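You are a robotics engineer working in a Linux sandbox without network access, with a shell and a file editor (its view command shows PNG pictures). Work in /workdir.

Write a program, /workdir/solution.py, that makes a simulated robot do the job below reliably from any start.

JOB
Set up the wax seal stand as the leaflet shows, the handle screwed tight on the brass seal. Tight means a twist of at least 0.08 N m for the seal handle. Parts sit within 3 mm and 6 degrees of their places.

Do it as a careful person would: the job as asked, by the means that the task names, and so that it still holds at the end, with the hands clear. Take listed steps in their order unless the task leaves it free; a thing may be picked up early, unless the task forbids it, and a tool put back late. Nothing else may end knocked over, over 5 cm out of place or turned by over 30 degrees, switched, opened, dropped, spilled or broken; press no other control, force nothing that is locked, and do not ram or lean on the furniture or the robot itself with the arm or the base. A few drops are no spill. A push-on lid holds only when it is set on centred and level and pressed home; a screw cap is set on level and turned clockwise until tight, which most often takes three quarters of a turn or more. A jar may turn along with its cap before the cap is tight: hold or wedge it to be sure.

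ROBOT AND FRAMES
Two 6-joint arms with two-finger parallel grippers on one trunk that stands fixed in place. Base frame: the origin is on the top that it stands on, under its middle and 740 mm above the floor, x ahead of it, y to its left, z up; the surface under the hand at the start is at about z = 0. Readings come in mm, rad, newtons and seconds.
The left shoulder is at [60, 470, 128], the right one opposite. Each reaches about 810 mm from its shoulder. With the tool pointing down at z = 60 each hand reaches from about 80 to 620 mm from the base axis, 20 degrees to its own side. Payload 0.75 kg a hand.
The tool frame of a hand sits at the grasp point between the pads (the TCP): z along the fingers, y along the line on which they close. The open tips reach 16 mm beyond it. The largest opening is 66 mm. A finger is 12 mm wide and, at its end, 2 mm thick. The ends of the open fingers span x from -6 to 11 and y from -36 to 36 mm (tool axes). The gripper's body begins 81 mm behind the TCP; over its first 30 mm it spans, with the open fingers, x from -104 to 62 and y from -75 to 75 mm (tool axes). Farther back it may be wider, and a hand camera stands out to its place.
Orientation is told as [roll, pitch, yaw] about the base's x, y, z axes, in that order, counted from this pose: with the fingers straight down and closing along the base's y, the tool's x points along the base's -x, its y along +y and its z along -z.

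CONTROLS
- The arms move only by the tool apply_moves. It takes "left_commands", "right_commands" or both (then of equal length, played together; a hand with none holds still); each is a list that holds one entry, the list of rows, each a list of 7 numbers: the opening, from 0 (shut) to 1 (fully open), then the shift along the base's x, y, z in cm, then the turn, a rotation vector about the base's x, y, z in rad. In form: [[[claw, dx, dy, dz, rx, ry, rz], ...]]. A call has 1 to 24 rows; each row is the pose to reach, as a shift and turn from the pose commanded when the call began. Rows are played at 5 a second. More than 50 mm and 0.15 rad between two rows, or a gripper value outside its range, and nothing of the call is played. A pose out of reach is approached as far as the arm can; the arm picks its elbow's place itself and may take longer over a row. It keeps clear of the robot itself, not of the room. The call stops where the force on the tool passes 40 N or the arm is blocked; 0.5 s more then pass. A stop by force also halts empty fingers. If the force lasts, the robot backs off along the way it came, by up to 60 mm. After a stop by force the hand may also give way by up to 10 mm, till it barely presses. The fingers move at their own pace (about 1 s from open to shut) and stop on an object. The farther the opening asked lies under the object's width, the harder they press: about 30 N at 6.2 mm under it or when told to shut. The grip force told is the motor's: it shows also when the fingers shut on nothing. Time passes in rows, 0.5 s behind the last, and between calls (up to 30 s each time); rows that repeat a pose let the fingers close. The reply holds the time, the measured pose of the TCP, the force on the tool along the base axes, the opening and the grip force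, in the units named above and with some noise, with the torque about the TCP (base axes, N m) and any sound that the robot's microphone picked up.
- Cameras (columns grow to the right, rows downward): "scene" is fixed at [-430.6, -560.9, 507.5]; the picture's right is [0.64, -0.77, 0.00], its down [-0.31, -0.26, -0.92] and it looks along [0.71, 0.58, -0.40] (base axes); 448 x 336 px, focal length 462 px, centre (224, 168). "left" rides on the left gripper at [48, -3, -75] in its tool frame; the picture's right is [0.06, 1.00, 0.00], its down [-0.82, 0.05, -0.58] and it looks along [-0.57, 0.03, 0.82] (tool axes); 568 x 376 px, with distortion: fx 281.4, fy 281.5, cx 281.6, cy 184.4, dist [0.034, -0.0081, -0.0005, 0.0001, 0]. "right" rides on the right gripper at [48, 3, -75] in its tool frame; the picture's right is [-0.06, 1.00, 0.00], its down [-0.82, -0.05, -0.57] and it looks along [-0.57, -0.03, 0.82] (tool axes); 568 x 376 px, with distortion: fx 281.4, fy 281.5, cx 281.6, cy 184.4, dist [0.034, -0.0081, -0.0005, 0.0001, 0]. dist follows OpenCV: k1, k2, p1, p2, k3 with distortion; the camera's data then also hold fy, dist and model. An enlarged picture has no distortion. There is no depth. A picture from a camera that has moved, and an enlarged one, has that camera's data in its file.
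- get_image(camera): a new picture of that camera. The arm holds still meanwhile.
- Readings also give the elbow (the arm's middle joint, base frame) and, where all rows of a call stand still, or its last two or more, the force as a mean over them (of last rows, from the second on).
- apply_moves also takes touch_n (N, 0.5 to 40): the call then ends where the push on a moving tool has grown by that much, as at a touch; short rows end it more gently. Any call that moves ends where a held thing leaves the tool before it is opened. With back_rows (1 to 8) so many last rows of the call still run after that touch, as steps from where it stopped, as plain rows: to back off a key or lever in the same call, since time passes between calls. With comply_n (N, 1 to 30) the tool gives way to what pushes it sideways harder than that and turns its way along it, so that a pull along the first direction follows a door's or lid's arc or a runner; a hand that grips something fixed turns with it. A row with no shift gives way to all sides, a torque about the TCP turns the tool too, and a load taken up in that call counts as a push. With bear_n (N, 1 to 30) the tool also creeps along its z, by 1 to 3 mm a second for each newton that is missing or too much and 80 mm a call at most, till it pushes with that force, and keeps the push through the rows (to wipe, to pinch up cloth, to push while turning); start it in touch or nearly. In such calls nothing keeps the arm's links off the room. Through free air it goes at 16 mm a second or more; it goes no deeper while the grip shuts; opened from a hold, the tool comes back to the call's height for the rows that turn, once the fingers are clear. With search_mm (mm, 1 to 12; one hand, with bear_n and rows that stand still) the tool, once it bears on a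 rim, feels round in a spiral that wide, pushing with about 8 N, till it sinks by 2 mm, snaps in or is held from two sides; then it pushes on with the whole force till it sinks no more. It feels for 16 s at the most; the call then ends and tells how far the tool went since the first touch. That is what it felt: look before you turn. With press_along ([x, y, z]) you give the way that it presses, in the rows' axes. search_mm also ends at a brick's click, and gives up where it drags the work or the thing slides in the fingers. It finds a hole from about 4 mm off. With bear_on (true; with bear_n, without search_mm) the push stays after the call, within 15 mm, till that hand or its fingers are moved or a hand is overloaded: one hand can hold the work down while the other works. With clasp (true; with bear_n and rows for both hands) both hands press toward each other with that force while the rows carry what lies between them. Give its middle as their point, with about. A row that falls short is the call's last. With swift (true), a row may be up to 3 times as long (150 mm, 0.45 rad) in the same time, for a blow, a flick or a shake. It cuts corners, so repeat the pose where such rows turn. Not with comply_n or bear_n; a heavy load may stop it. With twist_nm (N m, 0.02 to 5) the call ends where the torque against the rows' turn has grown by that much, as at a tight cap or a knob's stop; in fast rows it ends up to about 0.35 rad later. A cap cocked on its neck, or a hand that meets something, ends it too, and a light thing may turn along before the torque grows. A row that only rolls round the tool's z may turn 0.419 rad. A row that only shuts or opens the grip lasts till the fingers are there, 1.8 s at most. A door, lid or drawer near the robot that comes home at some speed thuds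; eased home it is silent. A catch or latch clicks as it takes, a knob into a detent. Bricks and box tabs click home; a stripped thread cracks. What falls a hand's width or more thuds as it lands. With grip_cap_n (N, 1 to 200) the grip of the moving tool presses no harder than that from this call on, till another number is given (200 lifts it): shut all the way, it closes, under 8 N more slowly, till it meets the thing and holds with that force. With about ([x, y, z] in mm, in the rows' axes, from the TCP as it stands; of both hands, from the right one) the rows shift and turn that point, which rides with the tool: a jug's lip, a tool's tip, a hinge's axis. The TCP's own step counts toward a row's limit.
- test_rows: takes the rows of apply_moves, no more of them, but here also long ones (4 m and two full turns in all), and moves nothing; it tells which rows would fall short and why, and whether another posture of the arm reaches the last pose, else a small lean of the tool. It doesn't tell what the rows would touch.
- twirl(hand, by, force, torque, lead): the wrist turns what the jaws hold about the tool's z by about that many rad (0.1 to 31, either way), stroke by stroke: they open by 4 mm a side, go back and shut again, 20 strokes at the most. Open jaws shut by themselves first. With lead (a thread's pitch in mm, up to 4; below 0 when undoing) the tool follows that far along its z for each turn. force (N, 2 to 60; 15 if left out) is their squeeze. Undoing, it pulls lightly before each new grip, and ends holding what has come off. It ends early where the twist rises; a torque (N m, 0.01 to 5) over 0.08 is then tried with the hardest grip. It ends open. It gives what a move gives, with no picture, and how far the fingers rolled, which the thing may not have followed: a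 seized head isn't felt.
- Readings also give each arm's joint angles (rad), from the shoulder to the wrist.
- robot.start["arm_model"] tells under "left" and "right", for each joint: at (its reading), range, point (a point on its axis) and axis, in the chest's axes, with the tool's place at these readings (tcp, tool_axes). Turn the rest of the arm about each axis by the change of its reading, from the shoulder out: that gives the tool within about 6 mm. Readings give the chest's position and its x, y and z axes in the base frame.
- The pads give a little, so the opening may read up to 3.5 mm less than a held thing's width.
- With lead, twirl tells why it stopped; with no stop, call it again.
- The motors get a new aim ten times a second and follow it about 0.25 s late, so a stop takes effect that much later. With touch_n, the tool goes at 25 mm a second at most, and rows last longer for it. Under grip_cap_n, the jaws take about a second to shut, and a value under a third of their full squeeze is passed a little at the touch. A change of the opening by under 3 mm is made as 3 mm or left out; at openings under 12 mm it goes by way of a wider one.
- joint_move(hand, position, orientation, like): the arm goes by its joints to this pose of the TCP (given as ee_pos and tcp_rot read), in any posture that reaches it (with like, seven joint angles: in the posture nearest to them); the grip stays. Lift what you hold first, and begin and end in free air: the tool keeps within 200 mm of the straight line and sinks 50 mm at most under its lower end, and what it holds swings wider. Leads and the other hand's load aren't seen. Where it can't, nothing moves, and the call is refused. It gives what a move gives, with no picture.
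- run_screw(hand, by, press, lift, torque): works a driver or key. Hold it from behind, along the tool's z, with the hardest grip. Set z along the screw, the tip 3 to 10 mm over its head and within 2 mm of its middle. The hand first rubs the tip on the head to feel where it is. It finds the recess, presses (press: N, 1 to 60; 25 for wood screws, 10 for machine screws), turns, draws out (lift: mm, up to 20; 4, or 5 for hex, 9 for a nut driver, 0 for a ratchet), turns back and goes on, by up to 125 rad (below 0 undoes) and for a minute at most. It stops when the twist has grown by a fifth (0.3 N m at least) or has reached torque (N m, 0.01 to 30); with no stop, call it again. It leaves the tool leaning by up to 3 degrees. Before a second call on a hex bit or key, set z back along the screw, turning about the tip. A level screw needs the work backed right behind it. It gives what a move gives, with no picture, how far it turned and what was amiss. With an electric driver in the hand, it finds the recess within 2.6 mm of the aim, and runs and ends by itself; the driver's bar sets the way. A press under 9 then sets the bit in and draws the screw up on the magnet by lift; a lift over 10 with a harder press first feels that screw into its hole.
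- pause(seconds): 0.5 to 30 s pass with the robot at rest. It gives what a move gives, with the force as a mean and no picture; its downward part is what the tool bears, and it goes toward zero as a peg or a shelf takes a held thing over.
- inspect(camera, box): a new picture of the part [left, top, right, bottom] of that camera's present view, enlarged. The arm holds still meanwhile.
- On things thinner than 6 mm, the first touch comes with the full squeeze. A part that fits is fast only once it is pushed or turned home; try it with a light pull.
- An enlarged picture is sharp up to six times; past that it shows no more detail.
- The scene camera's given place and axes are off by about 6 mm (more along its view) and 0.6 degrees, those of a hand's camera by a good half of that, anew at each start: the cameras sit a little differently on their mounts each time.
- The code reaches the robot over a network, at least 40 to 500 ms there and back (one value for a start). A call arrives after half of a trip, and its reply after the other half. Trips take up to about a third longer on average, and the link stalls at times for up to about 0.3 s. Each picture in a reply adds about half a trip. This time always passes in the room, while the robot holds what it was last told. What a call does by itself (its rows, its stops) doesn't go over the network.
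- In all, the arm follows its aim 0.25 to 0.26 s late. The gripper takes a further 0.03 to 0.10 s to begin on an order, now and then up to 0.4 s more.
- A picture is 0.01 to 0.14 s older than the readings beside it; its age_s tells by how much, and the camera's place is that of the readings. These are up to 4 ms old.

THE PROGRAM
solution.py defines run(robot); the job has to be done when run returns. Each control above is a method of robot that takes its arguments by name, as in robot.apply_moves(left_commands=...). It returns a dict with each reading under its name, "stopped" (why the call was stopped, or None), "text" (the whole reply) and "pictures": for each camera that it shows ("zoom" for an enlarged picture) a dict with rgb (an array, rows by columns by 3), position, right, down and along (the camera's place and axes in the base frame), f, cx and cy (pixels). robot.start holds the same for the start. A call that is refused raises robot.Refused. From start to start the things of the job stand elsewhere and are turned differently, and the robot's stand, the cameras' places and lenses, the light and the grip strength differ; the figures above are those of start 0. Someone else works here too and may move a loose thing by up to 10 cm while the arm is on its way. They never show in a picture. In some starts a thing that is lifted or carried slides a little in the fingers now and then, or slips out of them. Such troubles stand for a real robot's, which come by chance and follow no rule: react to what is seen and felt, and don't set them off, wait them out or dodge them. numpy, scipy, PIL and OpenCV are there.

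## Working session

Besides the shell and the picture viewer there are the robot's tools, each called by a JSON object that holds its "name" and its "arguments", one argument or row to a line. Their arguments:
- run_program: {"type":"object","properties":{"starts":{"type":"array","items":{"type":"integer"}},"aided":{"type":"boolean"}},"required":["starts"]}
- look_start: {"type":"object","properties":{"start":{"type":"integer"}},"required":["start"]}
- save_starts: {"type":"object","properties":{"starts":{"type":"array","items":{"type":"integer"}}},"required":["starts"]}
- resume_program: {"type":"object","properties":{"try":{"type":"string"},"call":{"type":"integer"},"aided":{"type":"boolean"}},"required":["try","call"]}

Start 0 reads:
time_s: 0.0
left_ee_pos: [351.9, 40.5, 224.5]
left_tcp_rot: [0.012, 0.009, -0.002]
left_ft_force: [2.0, -2.7, 1.7]
left_torque: [0.07, 0.03, 0.02]
left_grip_width: 65.9
left_finger_force: 0.1
left_joint angles: [0.974, 0.728, 0.0, 0.461, 0.0, 1.969, 0.972]
left_elbow: [197.0, 268.0, 312.0]
right_ee_pos: [280.3, -311.1, 350.1]
right_tcp_rot: [-0.007, 0.007, 0.002]
right_ft_force: [0.5, 0.4, 0.5]
right_torque: [0.02, -0.01, 0.01]
right_grip_width: 65.9
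right_finger_force: 0.1
right_joint angles: [0.625, -0.206, 0.0, 1.379, -0.002, 1.979, 0.623]
right_elbow: [57.8, -472.1, 433.9]
chest position: [-0.3, -0.1, 128.0]
chest axes: [[1.0, 0.0, 0.0], [0.0, 1.0, 0.0], [0.0, 0.0, 1.0]]
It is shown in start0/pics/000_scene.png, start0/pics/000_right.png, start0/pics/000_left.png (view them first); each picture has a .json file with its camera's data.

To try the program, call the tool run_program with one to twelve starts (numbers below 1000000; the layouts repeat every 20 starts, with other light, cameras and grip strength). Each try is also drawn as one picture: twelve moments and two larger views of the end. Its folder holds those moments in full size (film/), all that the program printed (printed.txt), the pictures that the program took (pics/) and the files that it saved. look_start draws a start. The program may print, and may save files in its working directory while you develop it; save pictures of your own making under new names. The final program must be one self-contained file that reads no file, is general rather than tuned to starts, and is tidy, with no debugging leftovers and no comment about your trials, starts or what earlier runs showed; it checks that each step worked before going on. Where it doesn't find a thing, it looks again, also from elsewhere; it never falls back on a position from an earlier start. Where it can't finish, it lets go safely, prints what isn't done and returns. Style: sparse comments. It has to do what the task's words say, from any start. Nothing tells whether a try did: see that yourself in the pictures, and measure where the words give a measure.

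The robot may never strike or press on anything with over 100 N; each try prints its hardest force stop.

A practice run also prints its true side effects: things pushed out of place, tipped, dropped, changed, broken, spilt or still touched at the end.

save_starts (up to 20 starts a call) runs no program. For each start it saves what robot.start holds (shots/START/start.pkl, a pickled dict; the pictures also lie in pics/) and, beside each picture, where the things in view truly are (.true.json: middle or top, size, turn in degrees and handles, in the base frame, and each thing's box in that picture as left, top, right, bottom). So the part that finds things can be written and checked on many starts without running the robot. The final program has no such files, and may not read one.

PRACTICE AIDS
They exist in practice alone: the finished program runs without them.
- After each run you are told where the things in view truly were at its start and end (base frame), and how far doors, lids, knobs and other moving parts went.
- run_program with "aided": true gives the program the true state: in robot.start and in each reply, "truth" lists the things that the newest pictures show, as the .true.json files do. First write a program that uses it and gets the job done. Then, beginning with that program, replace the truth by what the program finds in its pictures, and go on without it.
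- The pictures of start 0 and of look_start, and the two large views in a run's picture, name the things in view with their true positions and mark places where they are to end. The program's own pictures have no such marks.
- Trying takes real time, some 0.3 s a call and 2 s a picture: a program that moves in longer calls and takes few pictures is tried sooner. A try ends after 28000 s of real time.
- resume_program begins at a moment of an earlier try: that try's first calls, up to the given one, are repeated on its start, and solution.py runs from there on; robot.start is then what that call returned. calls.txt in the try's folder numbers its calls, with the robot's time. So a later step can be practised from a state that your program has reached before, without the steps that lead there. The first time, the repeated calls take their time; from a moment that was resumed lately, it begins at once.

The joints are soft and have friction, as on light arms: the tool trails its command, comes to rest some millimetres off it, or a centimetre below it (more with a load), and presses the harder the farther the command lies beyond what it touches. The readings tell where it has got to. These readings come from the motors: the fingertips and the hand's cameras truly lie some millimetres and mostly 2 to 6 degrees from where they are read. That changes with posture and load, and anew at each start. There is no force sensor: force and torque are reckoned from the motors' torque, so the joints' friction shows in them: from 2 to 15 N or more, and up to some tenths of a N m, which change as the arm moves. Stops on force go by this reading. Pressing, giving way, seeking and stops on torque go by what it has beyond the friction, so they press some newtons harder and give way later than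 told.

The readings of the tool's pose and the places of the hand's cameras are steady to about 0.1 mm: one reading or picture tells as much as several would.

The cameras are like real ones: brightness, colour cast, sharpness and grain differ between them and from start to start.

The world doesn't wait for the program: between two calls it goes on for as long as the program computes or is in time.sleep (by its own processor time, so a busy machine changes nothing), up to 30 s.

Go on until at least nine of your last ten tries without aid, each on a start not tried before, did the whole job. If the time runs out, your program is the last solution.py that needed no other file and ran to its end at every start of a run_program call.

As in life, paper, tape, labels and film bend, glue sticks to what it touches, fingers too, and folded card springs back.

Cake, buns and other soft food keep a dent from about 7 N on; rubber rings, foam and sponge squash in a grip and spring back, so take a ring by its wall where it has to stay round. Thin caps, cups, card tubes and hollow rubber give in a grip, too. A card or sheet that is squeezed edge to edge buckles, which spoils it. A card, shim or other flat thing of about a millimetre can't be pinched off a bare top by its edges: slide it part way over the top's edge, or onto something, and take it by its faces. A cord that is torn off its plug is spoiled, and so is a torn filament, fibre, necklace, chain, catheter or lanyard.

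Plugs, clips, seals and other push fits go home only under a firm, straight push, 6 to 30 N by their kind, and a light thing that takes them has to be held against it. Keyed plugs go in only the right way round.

```bash
cd /workdir; ls -laR . | head -50; cat start0/pics/*.json; nproc; python3 -c "import cv2, scipy, numpy; print(cv2.__version__, scipy.__version__, numpy.__version__)"
```

```text
.:
total 16
drwxr-xr-x  4 agent agent 4096 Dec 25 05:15 .
drwxr-xr-x 22 root  root  4096 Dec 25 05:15 ..
drwxr-xr-x  2 agent agent 4096 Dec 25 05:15 pics
drwxr-xr-x  3 agent agent 4096 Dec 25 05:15 start0

./pics:
total 8
drwxr-xr-x 2 agent agent 4096 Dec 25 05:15 .
drwxr-xr-x 4 agent agent 4096 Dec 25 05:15 ..

./start0:
total 12
drwxr-xr-x 3 agent agent 4096 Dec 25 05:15 .
drwxr-xr-x 4 agent agent 4096 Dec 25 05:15 ..
drwxr-xr-x 2 agent agent 4096 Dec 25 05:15 pics

./start0/pics:
total 776
drwxr-xr-x 2 agent agent   4096 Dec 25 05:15 .
drwxr-xr-x 3 agent agent   4096 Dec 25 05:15 ..
-rw-r--r-- 1 agent agent    272 Jan  1  1970 000_left.json
-rw-r--r-- 1 agent agent 254471 Jan  1  1970 000_left.png
-rw-r--r-- 1 agent agent    276 Jan  1  1970 000_right.json
-rw-r--r-- 1 agent agent 253815 Jan  1  1970 000_right.png
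-rw-r--r-- 1 agent agent    197 Jan  1  1970 000_scene.json
-rw-r--r-- 1 agent agent 260691 Jan  1  1970 000_scene.png
{"position": [305.5, 36.8, 299.0], "right": [-0.0573, 0.9982, 0.0129], "down": [0.8223, 0.0398, 0.5677], "along": [0.5661, 0.0431, -0.8232], "f": 281.4, "cx": 281.6, "cy": 184.4, "fy": 281.5, "dist": [0.034, -0.0081, -0.0005, 0.0001, 0], "model": "radial", "age_s": 0.091}{"position": [233.3, -308.1, 425.7], "right": [0.0588, 0.9983, -0.0072], "down": [0.8221, -0.0443, 0.5677], "along": [0.5664, -0.0392, -0.8233], "f": 281.4, "cx": 281.6, "cy": 184.4, "fy": 281.5, "dist": [0.034, -0.0081, -0.0005, 0.0001, 0], "model": "radial", "age_s": 0.112}{"position": [-430.6, -560.9, 507.5], "right": [0.6355, -0.7721, 0.0], "down": [-0.3106, -0.2557, -0.9155], "along": [0.7068, 0.5818, -0.4024], "f": 461.6, "cx": 224.0, "cy": 168.0, "age_s": 0.123}2
4.12.0 1.16.1 2.3.5
```

View /workdir/start0/pics/000_scene.png

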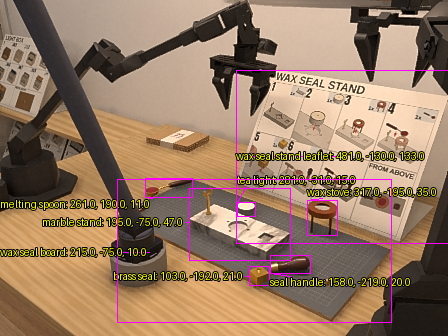

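View /workdir/start0/pics/000_left.png

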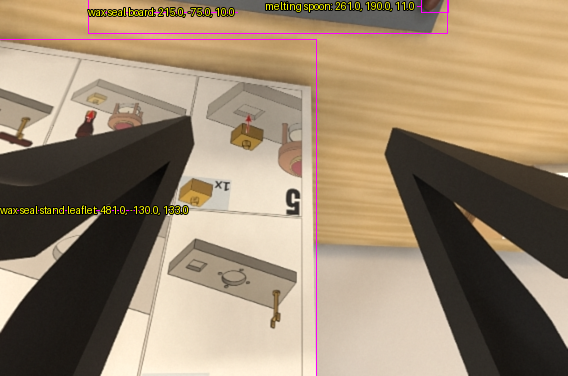

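View /workdir/start0/pics/000_right.png

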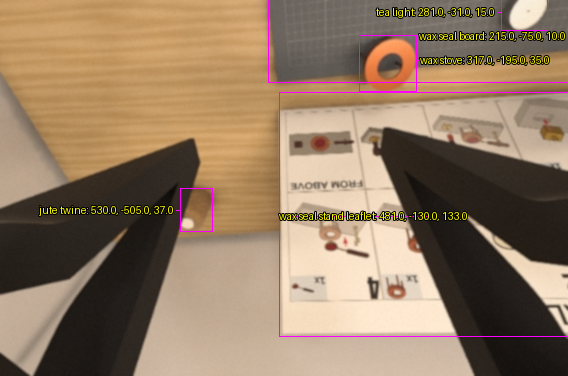

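```bash
cd /workdir; cat > solution.py <<'E'
import pickle
def run(robot):
    print({k:(v if k not in('pictures',) else list(v)) for k,v in robot.start.items()})
    for b in ([236,60,448,245],[250,70,350,145],[330,80,440,162],[235,120,345,202],[330,140,440,222],[150,170,290,275],[230,190,350,290],[130,160,230,235]):
        r=robot.inspect(camera='scene',box=b)
    print(r['text'])
    print({k:(v if k!='rgb' else v.shape) for k,v in r['pictures']['zoom'].items()})
E
```

```text
(no output)
```

{"name": "run_program", "arguments": {
  "starts": [0],
  "aided": true
}}

```text
start 0: the program ran to its end; ended at 3 s after 8 calls; force stops 0; side effects: none; picture: runs/001_start0/film.png
truly, at the start (base frame, mm): tea light middle [281.0, -31.0, 15.0], turned 124.0 degrees; wax stove middle [317.0, -195.0, 35.0], turned -108.0 degrees; melting spoon middle [261.0, 190.0, 11.0], turned 158.0 degrees; brass seal middle [103.0, -192.0, 21.0], turned 160.0 degrees; seal handle middle [158.0, -219.0, 20.0], turned 135.0 degrees; wax seal stand leaflet middle [481.0, -130.0, 133.0], turned -92.0 degrees; marble stand middle [195.0, -75.0, 47.0], turned -90.0 degrees; wax seal board middle [215.0, -75.0, 10.0], turned -90.0 degrees; jute twine middle [530.0, -505.0, 37.0], turned 90.0 degrees
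truly, at the end (base frame, mm): tea light middle [281.0, -31.0, 15.0], turned 124.0 degrees; wax stove middle [317.0, -195.0, 35.0], turned -108.0 degrees; melting spoon middle [261.0, 190.0, 11.0], turned 158.0 degrees; brass seal middle [103.0, -192.0, 21.0], turned 160.0 degrees; seal handle middle [158.0, -219.0, 20.0], turned 135.0 degrees; wax seal stand leaflet middle [481.0, -130.0, 133.0], turned -92.0 degrees; marble stand middle [195.0, -75.0, 47.0], turned -90.0 degrees; wax seal board middle [215.0, -75.0, 10.0], turned -90.0 degrees; jute twine middle [530.0, -505.0, 37.0], turned 90.0 degrees
e': [26.0, 26.0, 69.0], 'yaw': 135.0, 'tilt': 84, 'foot_top_z': [3.0, 36.0]}, {'name': 'wax seal stand leaflet', 'centre': [481.0, -130.0, 133.0], 'size': [420.0, 193.0, 265.0], 'yaw': -92.0, 'tilt': 0, 'foot_top_z': [0.0, 265.0]}, {'name': 'marble stand', 'centre': [195.0, -75.0, 47.0], 'size': [192.0, 80.0, 79.0], 'yaw': -90.0, 'tilt': 0, 'foot_top_z': [8.0, 87.0]}, {'name': 'wax seal board', 'centre': [215.0, -75.0, 10.0], 'size': [520.0, 240.0, 20.0], 'yaw': -90.0, 'tilt': 0, 'foot_top_z': [0.0, 20.0]}, {'name': 'jute twine', 'centre': [530.0, -505.0, 37.0], 'size': [50.0, 50.0, 74.0], 'yaw': 90.0, 'tilt': 0, 'foot_top_z': [0.0, 74.0]}], 'pictures': ['scene', 'right', 'left'], 'arm_model': {'left': {'at': [0.97389, 0.7278, 0.0, 0.46059, 0.00052, 1.96821, 0.97162], 'range': [[-3.05433, 3.05433], [-1.81514, 1.22173], [0.0, 0.0], [0.03491, 3.10669], [-3.05433, 3.05433], [-1.8326, 2.19911], [-3.05433, 3.05433]], 'point': [[60.0, 470.0, -48.0], [60.0, 470.0, 0.0], [60.0, 470.0, 0.0], [197.2, 268.2, 184.4], [301.5, 114.7, 259.0], [353.6, 38.0, 296.3], [352.7, 39.2, 191.6]], 'axis': [[0.0, 0.0, -1.0], [0.8271, 0.5621, 0.0], [0.0, 0.0, 0.0], [0.8271, 0.5621, 0.0], [-0.5215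, 0.7673, -0.3731], [0.8272, 0.562, -0.0005], [0.0088, -0.0121, 0.9999]], 'slides': [False, False, False, False, False, False, False], 'tcp': [352.0, 40.4, 96.6], 'tool_axes': [[-1.0, 0.0015, 0.008], [0.0016, 0.9999, 0.0121], [-0.008, 0.0121, -0.9999]]}, 'right': {'at': [0.62553, -0.2056, 0.0, 1.37933, -0.00105, 1.97903, 0.62256], 'range': [[-3.05433, 3.05433], [-1.81514, 1.22173], [0.0, 0.0], [0.03491, 3.10669], [-3.05433, 3.05433], [-1.8326, 2.19911], [-3.05433, 3.05433]], 'point': [[60.0, -470.0, -48.0], [60.0, -470.0, 0.0], [60.0, -470.0, 0.0], [57.6, -471.7, 305.9], [207.1, -363.7, 383.2], [281.9, -309.7, 421.9], [281.0, -310.5, 317.1]], 'axis': [[0.0, 0.0, 1.0], [-0.5856, 0.8106, 0.0], [0.0, 0.0, 0.0], [-0.5856, 0.8106, 0.0], [0.7476, 0.54, 0.3867], [-0.5852, 0.8109, -0.001], [-0.0084, -0.0073, -0.9999]], 'slides': [False, False, False, False, False, False, False], 'tcp': [280.3, -311.2, 222.2], 'tool_axes': [[-1.0, -0.0017, 0.0077], [-0.0018, 1.0, -0.0073], [-0.0076, -0.0073, -0.9999]]}}}
4.48 times; it has an f, cx and cy of its own
{'position': array([-430.6, -560.9,  507.5]), 'right': array([ 0.6355, -0.7721,  0.    ]), 'down': array([-0.3106, -0.2557, -0.9155]), 'along': array([ 0.7068,  0.5818, -0.4024]), 'f': 2067.9, 'cx': 421.1, 'cy': 35.8, 'age_s': 0.099, 'rgb': (336, 448, 3)}
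```

{"name": "save_starts", "arguments": {
  "starts": [0,1,2,3,4,5,6,7,8,9,10,11,12,13,14,15,16,17,18,19]
}}

```text
shots/0: start.pkl, pics/000_scene.true.json, pics/000_right.true.json, pics/000_left.true.json
shots/1: start.pkl, pics/000_scene.true.json, pics/000_right.true.json, pics/000_left.true.json
shots/2: start.pkl, pics/000_scene.true.json, pics/000_right.true.json, pics/000_left.true.json
shots/3: start.pkl, pics/000_scene.true.json, pics/000_right.true.json, pics/000_left.true.json
shots/4: start.pkl, pics/000_scene.true.json, pics/000_right.true.json, pics/000_left.true.json
shots/5: start.pkl, pics/000_scene.true.json, pics/000_right.true.json, pics/000_left.true.json
shots/6: start.pkl, pics/000_scene.true.json, pics/000_right.true.json, pics/000_left.true.json
shots/7: start.pkl, pics/000_scene.true.json, pics/000_right.true.json, pics/000_left.true.json
shots/8: start.pkl, pics/000_scene.true.json, pics/000_right.true.json, pics/000_left.true.json
shots/9: start.pkl, pics/000_scene.true.json, pics/000_right.true.json, pics/000_left.true.json
shots/10: start.pkl, pics/000_scene.true.json, pics/000_right.true.json, pics/000_left.true.json
shots/11: start.pkl, pics/000_scene.true.json, pics/000_right.true.json, pics/000_left.true.json
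shots/12: start.pkl, pics/000_scene.true.json, pics/000_right.true.json, pics/000_left.true.json
shots/13: start.pkl, pics/000_scene.true.json, pics/000_right.true.json, pics/000_left.true.json
shots/14: start.pkl, pics/000_scene.true.json, pics/000_right.true.json, pics/000_left.true.json
shots/15: start.pkl, pics/000_scene.true.json, pics/000_right.true.json, pics/000_left.true.json
shots/16: start.pkl, pics/000_scene.true.json, pics/000_right.true.json, pics/000_left.true.json
shots/17: start.pkl, pics/000_scene.true.json, pics/000_right.true.json, pics/000_left.true.json
shots/18: start.pkl, pics/000_scene.true.json, pics/000_right.true.json, pics/000_left.true.json
shots/19: start.pkl, pics/000_scene.true.json, pics/000_right.true.json, pics/000_left.true.json
```

```bash
cd /workdir; ls runs/001_start0 runs/001_start0/*/; cat runs/001_start0/printed.txt | head -c 5000; cat shots/0/pics/000_scene.true.json
```

```text
runs/001_start0:
calls.txt
film
film.png
pics
printed.txt
solution.py

runs/001_start0/film/:
00_0s.png
01_0s.png
02_0s.png
03_0s.png
04_0s.png
05_0s.png
06_3s.png
07_3s.png
08_3s.png
09_3s.png
10_3s.png
11_3s.png

runs/001_start0/pics/:
000_left.json
000_left.png
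000_right.json
000_right.png
000_scene.json
000_scene.png
001_zoom.json
001_zoom.png
002_zoom.json
002_zoom.png
003_zoom.json
003_zoom.png
004_zoom.json
004_zoom.png
005_zoom.json
005_zoom.png
006_zoom.json
006_zoom.png
007_zoom.json
007_zoom.png
008_zoom.json
008_zoom.png
{'stopped': None, 'text': 'time_s: 0.0\nleft_ee_pos: [351.9, 40.5, 224.5]\nleft_tcp_rot: [0.012, 0.009, -0.002]\nleft_ft_force: [2.0, -2.7, 1.7]\nleft_torque: [0.07, 0.03, 0.02]\nleft_grip_width: 65.9\nleft_finger_force: 0.1\nleft_joint angles: [0.974, 0.728, 0.0, 0.461, 0.0, 1.969, 0.972]\nleft_elbow: [197.0, 268.0, 312.0]\nright_ee_pos: [280.3, -311.1, 350.1]\nright_tcp_rot: [-0.007, 0.007, 0.002]\nright_ft_force: [0.5, 0.4, 0.5]\nright_torque: [0.02, -0.01, 0.01]\nright_grip_width: 65.9\nright_finger_force: 0.1\nright_joint angles: [0.625, -0.206, 0.0, 1.379, -0.002, 1.979, 0.623]\nright_elbow: [57.8, -472.1, 433.9]\nchest position: [-0.3, -0.1, 128.0]\nchest axes: [[1.0, 0.0, 0.0], [0.0, 1.0, 0.0], [0.0, 0.0, 1.0]]', 'time_s': 0.0, 'left_ee_pos': [351.9, 40.5, 224.5], 'left_tcp_rot': [0.012, 0.009, -0.002], 'left_ft_force': [2.0, -2.7, 1.7], 'left_torque': [0.07, 0.03, 0.02], 'left_grip_width': 65.9, 'left_finger_force': 0.1, 'left_joint angles': [0.974, 0.728, 0.0, 0.461, 0.0, 1.969, 0.972], 'left_elbow': [197.0, 268.0, 312.0], 'right_ee_pos': [280.3, -311.1, 350.1], 'right_tcp_rot': [-0.007, 0.007, 0.002], 'right_ft_force': [0.5, 0.4, 0.5], 'right_torque': [0.02, -0.01, 0.01], 'right_grip_width': 65.9, 'right_finger_force': 0.1, 'right_joint angles': [0.625, -0.206, 0.0, 1.379, -0.002, 1.979, 0.623], 'right_elbow': [57.8, -472.1, 433.9], 'chest position': [-0.3, -0.1, 128.0], 'chest axes': [[1.0, 0.0, 0.0], [0.0, 1.0, 0.0], [0.0, 0.0, 1.0]], 'truth': [{'name': 'tea light', 'centre': [281.0, -31.0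, 15.0], 'size': [38.0, 38.0, 14.0], 'yaw': 124.0, 'tilt': 0, 'foot_top_z': [8.0, 23.0]}, {'name': 'wax stove', 'centre': [317.0, -195.0, 35.0], 'size': [58.0, 58.0, 53.0], 'yaw': -108.0, 'tilt': 0, 'foot_top_z': [8.0, 61.0]}, {'name': 'melting spoon', 'centre': [261.0, 190.0, 11.0], 'size': [122.0, 35.0, 20.0], 'yaw': 158.0, 'tilt': 1, 'foot_top_z': [0.0, 22.0]}, {'name': 'brass seal', 'centre': [103.0, -192.0, 21.0], 'size': [24.0, 24.0, 25.0], 'yaw': 160.0, 'tilt': 0, 'foot_top_z': [8.0, 33.0]}, {'name': 'seal handle', 'centre': [158.0, -219.0, 20.0], 'size': [26.0, 26.0, 69.0], 'yaw': 135.0, 'tilt': 84, 'foot_top_z': [3.0, 36.0]}, {'name': 'wax seal stand leaflet', 'centre': [481.0, -130.0, 133.0], 'size': [420.0, 193.0, 265.0], 'yaw': -92.0, 'tilt': 0, 'foot_top_z': [0.0, 265.0]}, {'name': 'marble stand', 'centre': [195.0, -75.0, 47.0], 'size': [192.0, 80.0, 79.0], 'yaw': -90.0, 'tilt': 0, 'foot_top_z': [8.0, 87.0]}, {'name': 'wax seal board', 'centre': [215.0, -75.0, 10.0], 'size': [520.0, 240.0, 20.0], 'yaw': -90.0, 'tilt': 0, 'foot_top_z': [0.0, 20.0]}, {'name': 'jute twine', 'centre': [530.0, -505.0, 37.0], 'size': [50.0, 50.0, 74.0], 'yaw': 90.0, 'tilt': 0, 'foot_top_z': [0.0, 74.0]}], 'pictures': ['scene', 'right', 'left'], 'arm_model': {'left': {'at': [0.97389, 0.7278, 0.0, 0.46059, 0.00052, 1.96821, 0.97162], 'range': [[-3.05433, 3.05433], [-1.81514, 1.22173], [0.0, 0.0], [0.03491, 3.10669], [-3.05433, 3.05433], [-1.8326, 2.19911], [-3.05433, 3.05433]], 'point': [[60.0, 470.0, -48.0], [60.0, 470.0, 0.0], [60.0, 470.0, 0.0], [197.2, 268.2, 184.4], [301.5, 114.7, 259.0], [353.6, 38.0, 296.3], [352.7, 39.2, 191.6]], 'axis': [[0.0, 0.0, -1.0], [0.8271, 0.5621, 0.0], [0.0, 0.0, 0.0], [0.8271, 0.5621, 0.0], [-0.5215, 0.7673, -0.3731], [0.8272, 0.562, -0.0005], [0.0088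, -0.0121, 0.9999]], 'slides': [False, False, False, False, False, False, False], 'tcp': [352.0, 40.4, 96.6], 'tool_axes': [[-1.0, 0.0015, 0.008], [0.0016, 0.9999, 0.0121], [-0.008, 0.0121, -0.9999]]}, 'right': {'at': [0.62553, -0.2056, 0.0, 1.37933, -0.00105, 1.97903, 0.62256], 'range': [[-3.05433, 3.05433], [-1.81514, 1.22173], [0.0, 0.0], [0.03491, 3.10669], [-3.05433, 3.05433], [-1.8326, 2.19911], [-3.05433, 3.05433]], 'point': [[60.0, -470.0, -48.0], [60.0, -470.0, 0.0], [60.0, -470.0, 0.0], [57.6, -471.7, 305.9], [207.1, -363.7, 383.2], [281.9, -309.7, 421.9], [281.0, -310.5, 317.1]], 'axis': [[0.0, 0.0, 1.0], [-0.5856, 0.8106, 0.0], [0.0, 0.0, 0.0], [-0.5856, 0.8106, 0.0], [0.7476, 0.54, 0.3867], [-0.5852, 0.8109, -0.001], [-0.0084, -0.0073, -0.9999]], 'slides': [False, False, False, False, False, False, False], 'tcp': [280.3, -311.2, 222.2], 'tool_axes': [[-1.0, -0.0017, 0.0077], [-0.0018, 1.0, -0.0073], [-0.0076, -0.0073, -0.9999]]}}}
4.48 times; it has an f, cx and cy of its own
{'position': array([-430.6, -560.9,  507.5]), 'right': array([ 0.6355, -0.7721,  0.    ]), 'down': array([-0.3106, -0.2557, -0.9155]), 'along': array([ 0.7068,  0.5818, -0.4024]), 'f': 2067.9, 'cx': 421.1, 'cy': 35.8, 'age_s': 0.099, 'rgb': (336, 448, 3)}
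{"time_s": 0.0, "things": [{"name": "tea light", "centre": [281.0, -31.0, 15.0], "size": [38.0, 38.0, 14.0], "yaw": 124.0, "tilt": 0, "foot_top_z": [8.0, 23.0], "box": [237, 202, 255, 216]}, {"name": "wax stove", "centre": [317.0, -195.0, 35.0], "size": [58.0, 58.0, 53.0], "yaw": -108.0, "tilt": 0, "foot_top_z": [8.0, 61.0], "box": [307, 200, 337, 235]}, {"name": "melting spoon", "centre": [261.0, 190.0, 11.0], "size": [122.0, 35.0, 20.0], "yaw": 158.0, "tilt": 1, "foot_top_z": [0.0, 22.0], "box": [145, 178, 192, 197]}, {"name": "brass seal", "centre": [103.0, -192.0, 21.0], "size": [24.0, 24.0, 25.0], "yaw": 160.0, "tilt": 0, "foot_top_z": [8.0, 33.0], "box": [249, 266, 269, 285]}, {"name": "seal handle", "centre": [158.0, -219.0, 20.0], "size": [26.0, 26.0, 69.0], "yaw": 135.0, "tilt": 84, "foot_top_z": [3.0, 36.0], "box": [270, 255, 310, 273]}, {"name": "wax seal stand leaflet", "centre": [481.0, -130.0, 133.0], "size": [420.0, 193.0, 265.0], "yaw": -92.0, "tilt": 0, "foot_top_z": [0.0, 265.0], "box": [236, 70, 448, 243]}, {"name": "marble stand", "centre": [195.0, -75.0, 47.0], "size": [192.0, 80.0, 79.0], "yaw": -90.0, "tilt": 0, "foot_top_z": [8.0, 87.0], "box": [189, 188, 290, 260]}, {"name": "wax seal board", "centre": [215.0, -75.0, 10.0], "size": [520.0, 240.0, 20.0], "yaw": -90.0, "tilt": 0, "foot_top_z": [0.0, 20.0], "box": [117, 179, 391, 322]}, {"name": "jute twine", "centre": [530.0, -505.0, 37.0], "size": [50.0, 50.0, 74.0], "yaw": 90.0, "tilt": 0, "foot_top_z": [0.0, 74.0]}]}
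```

```bash
cd /workdir; cat > m.py <<'E'
import sys,cv2,numpy as np
def montage(files,out,cols=2,scale=1.0):
    ims=[cv2.imread(f) if isinstance(f,str) else f for f in files]
    ims=[cv2.resize(i,None,fx=scale,fy=scale,interpolation=cv2.INTER_CUBIC if scale>1 else cv2.INTER_AREA) for i in ims]
    h=max(i.shape[0] for i in ims);w=max(i.shape[1] for i in ims)
    rows=(len(ims)+cols-1)//cols
    M=np.zeros((rows*h,cols*w,3),np.uint8)
    for k,i in enumerate(ims):
        M[k//cols*h:k//cols*h+i.shape[0],k%cols*w:k%cols*w+i.shape[1]]=i
    cv2.imwrite(out,M)
if __name__=='__main__':
    montage(sys.argv[4:],sys.argv[1],int(sys.argv[2]),float(sys.argv[3]))
E
mkdir -p v; P=runs/001_start0/pics; python3 m.py v/a.png 2 1.8 $P/002_zoom.png $P/003_zoom.png $P/004_zoom.png $P/005_zoom.png; python3 m.py v/b.png 2 1.8 $P/001_zoom.png $P/006_zoom.png $P/007_zoom.png $P/008_zoom.png
```

```text
(no output)
```

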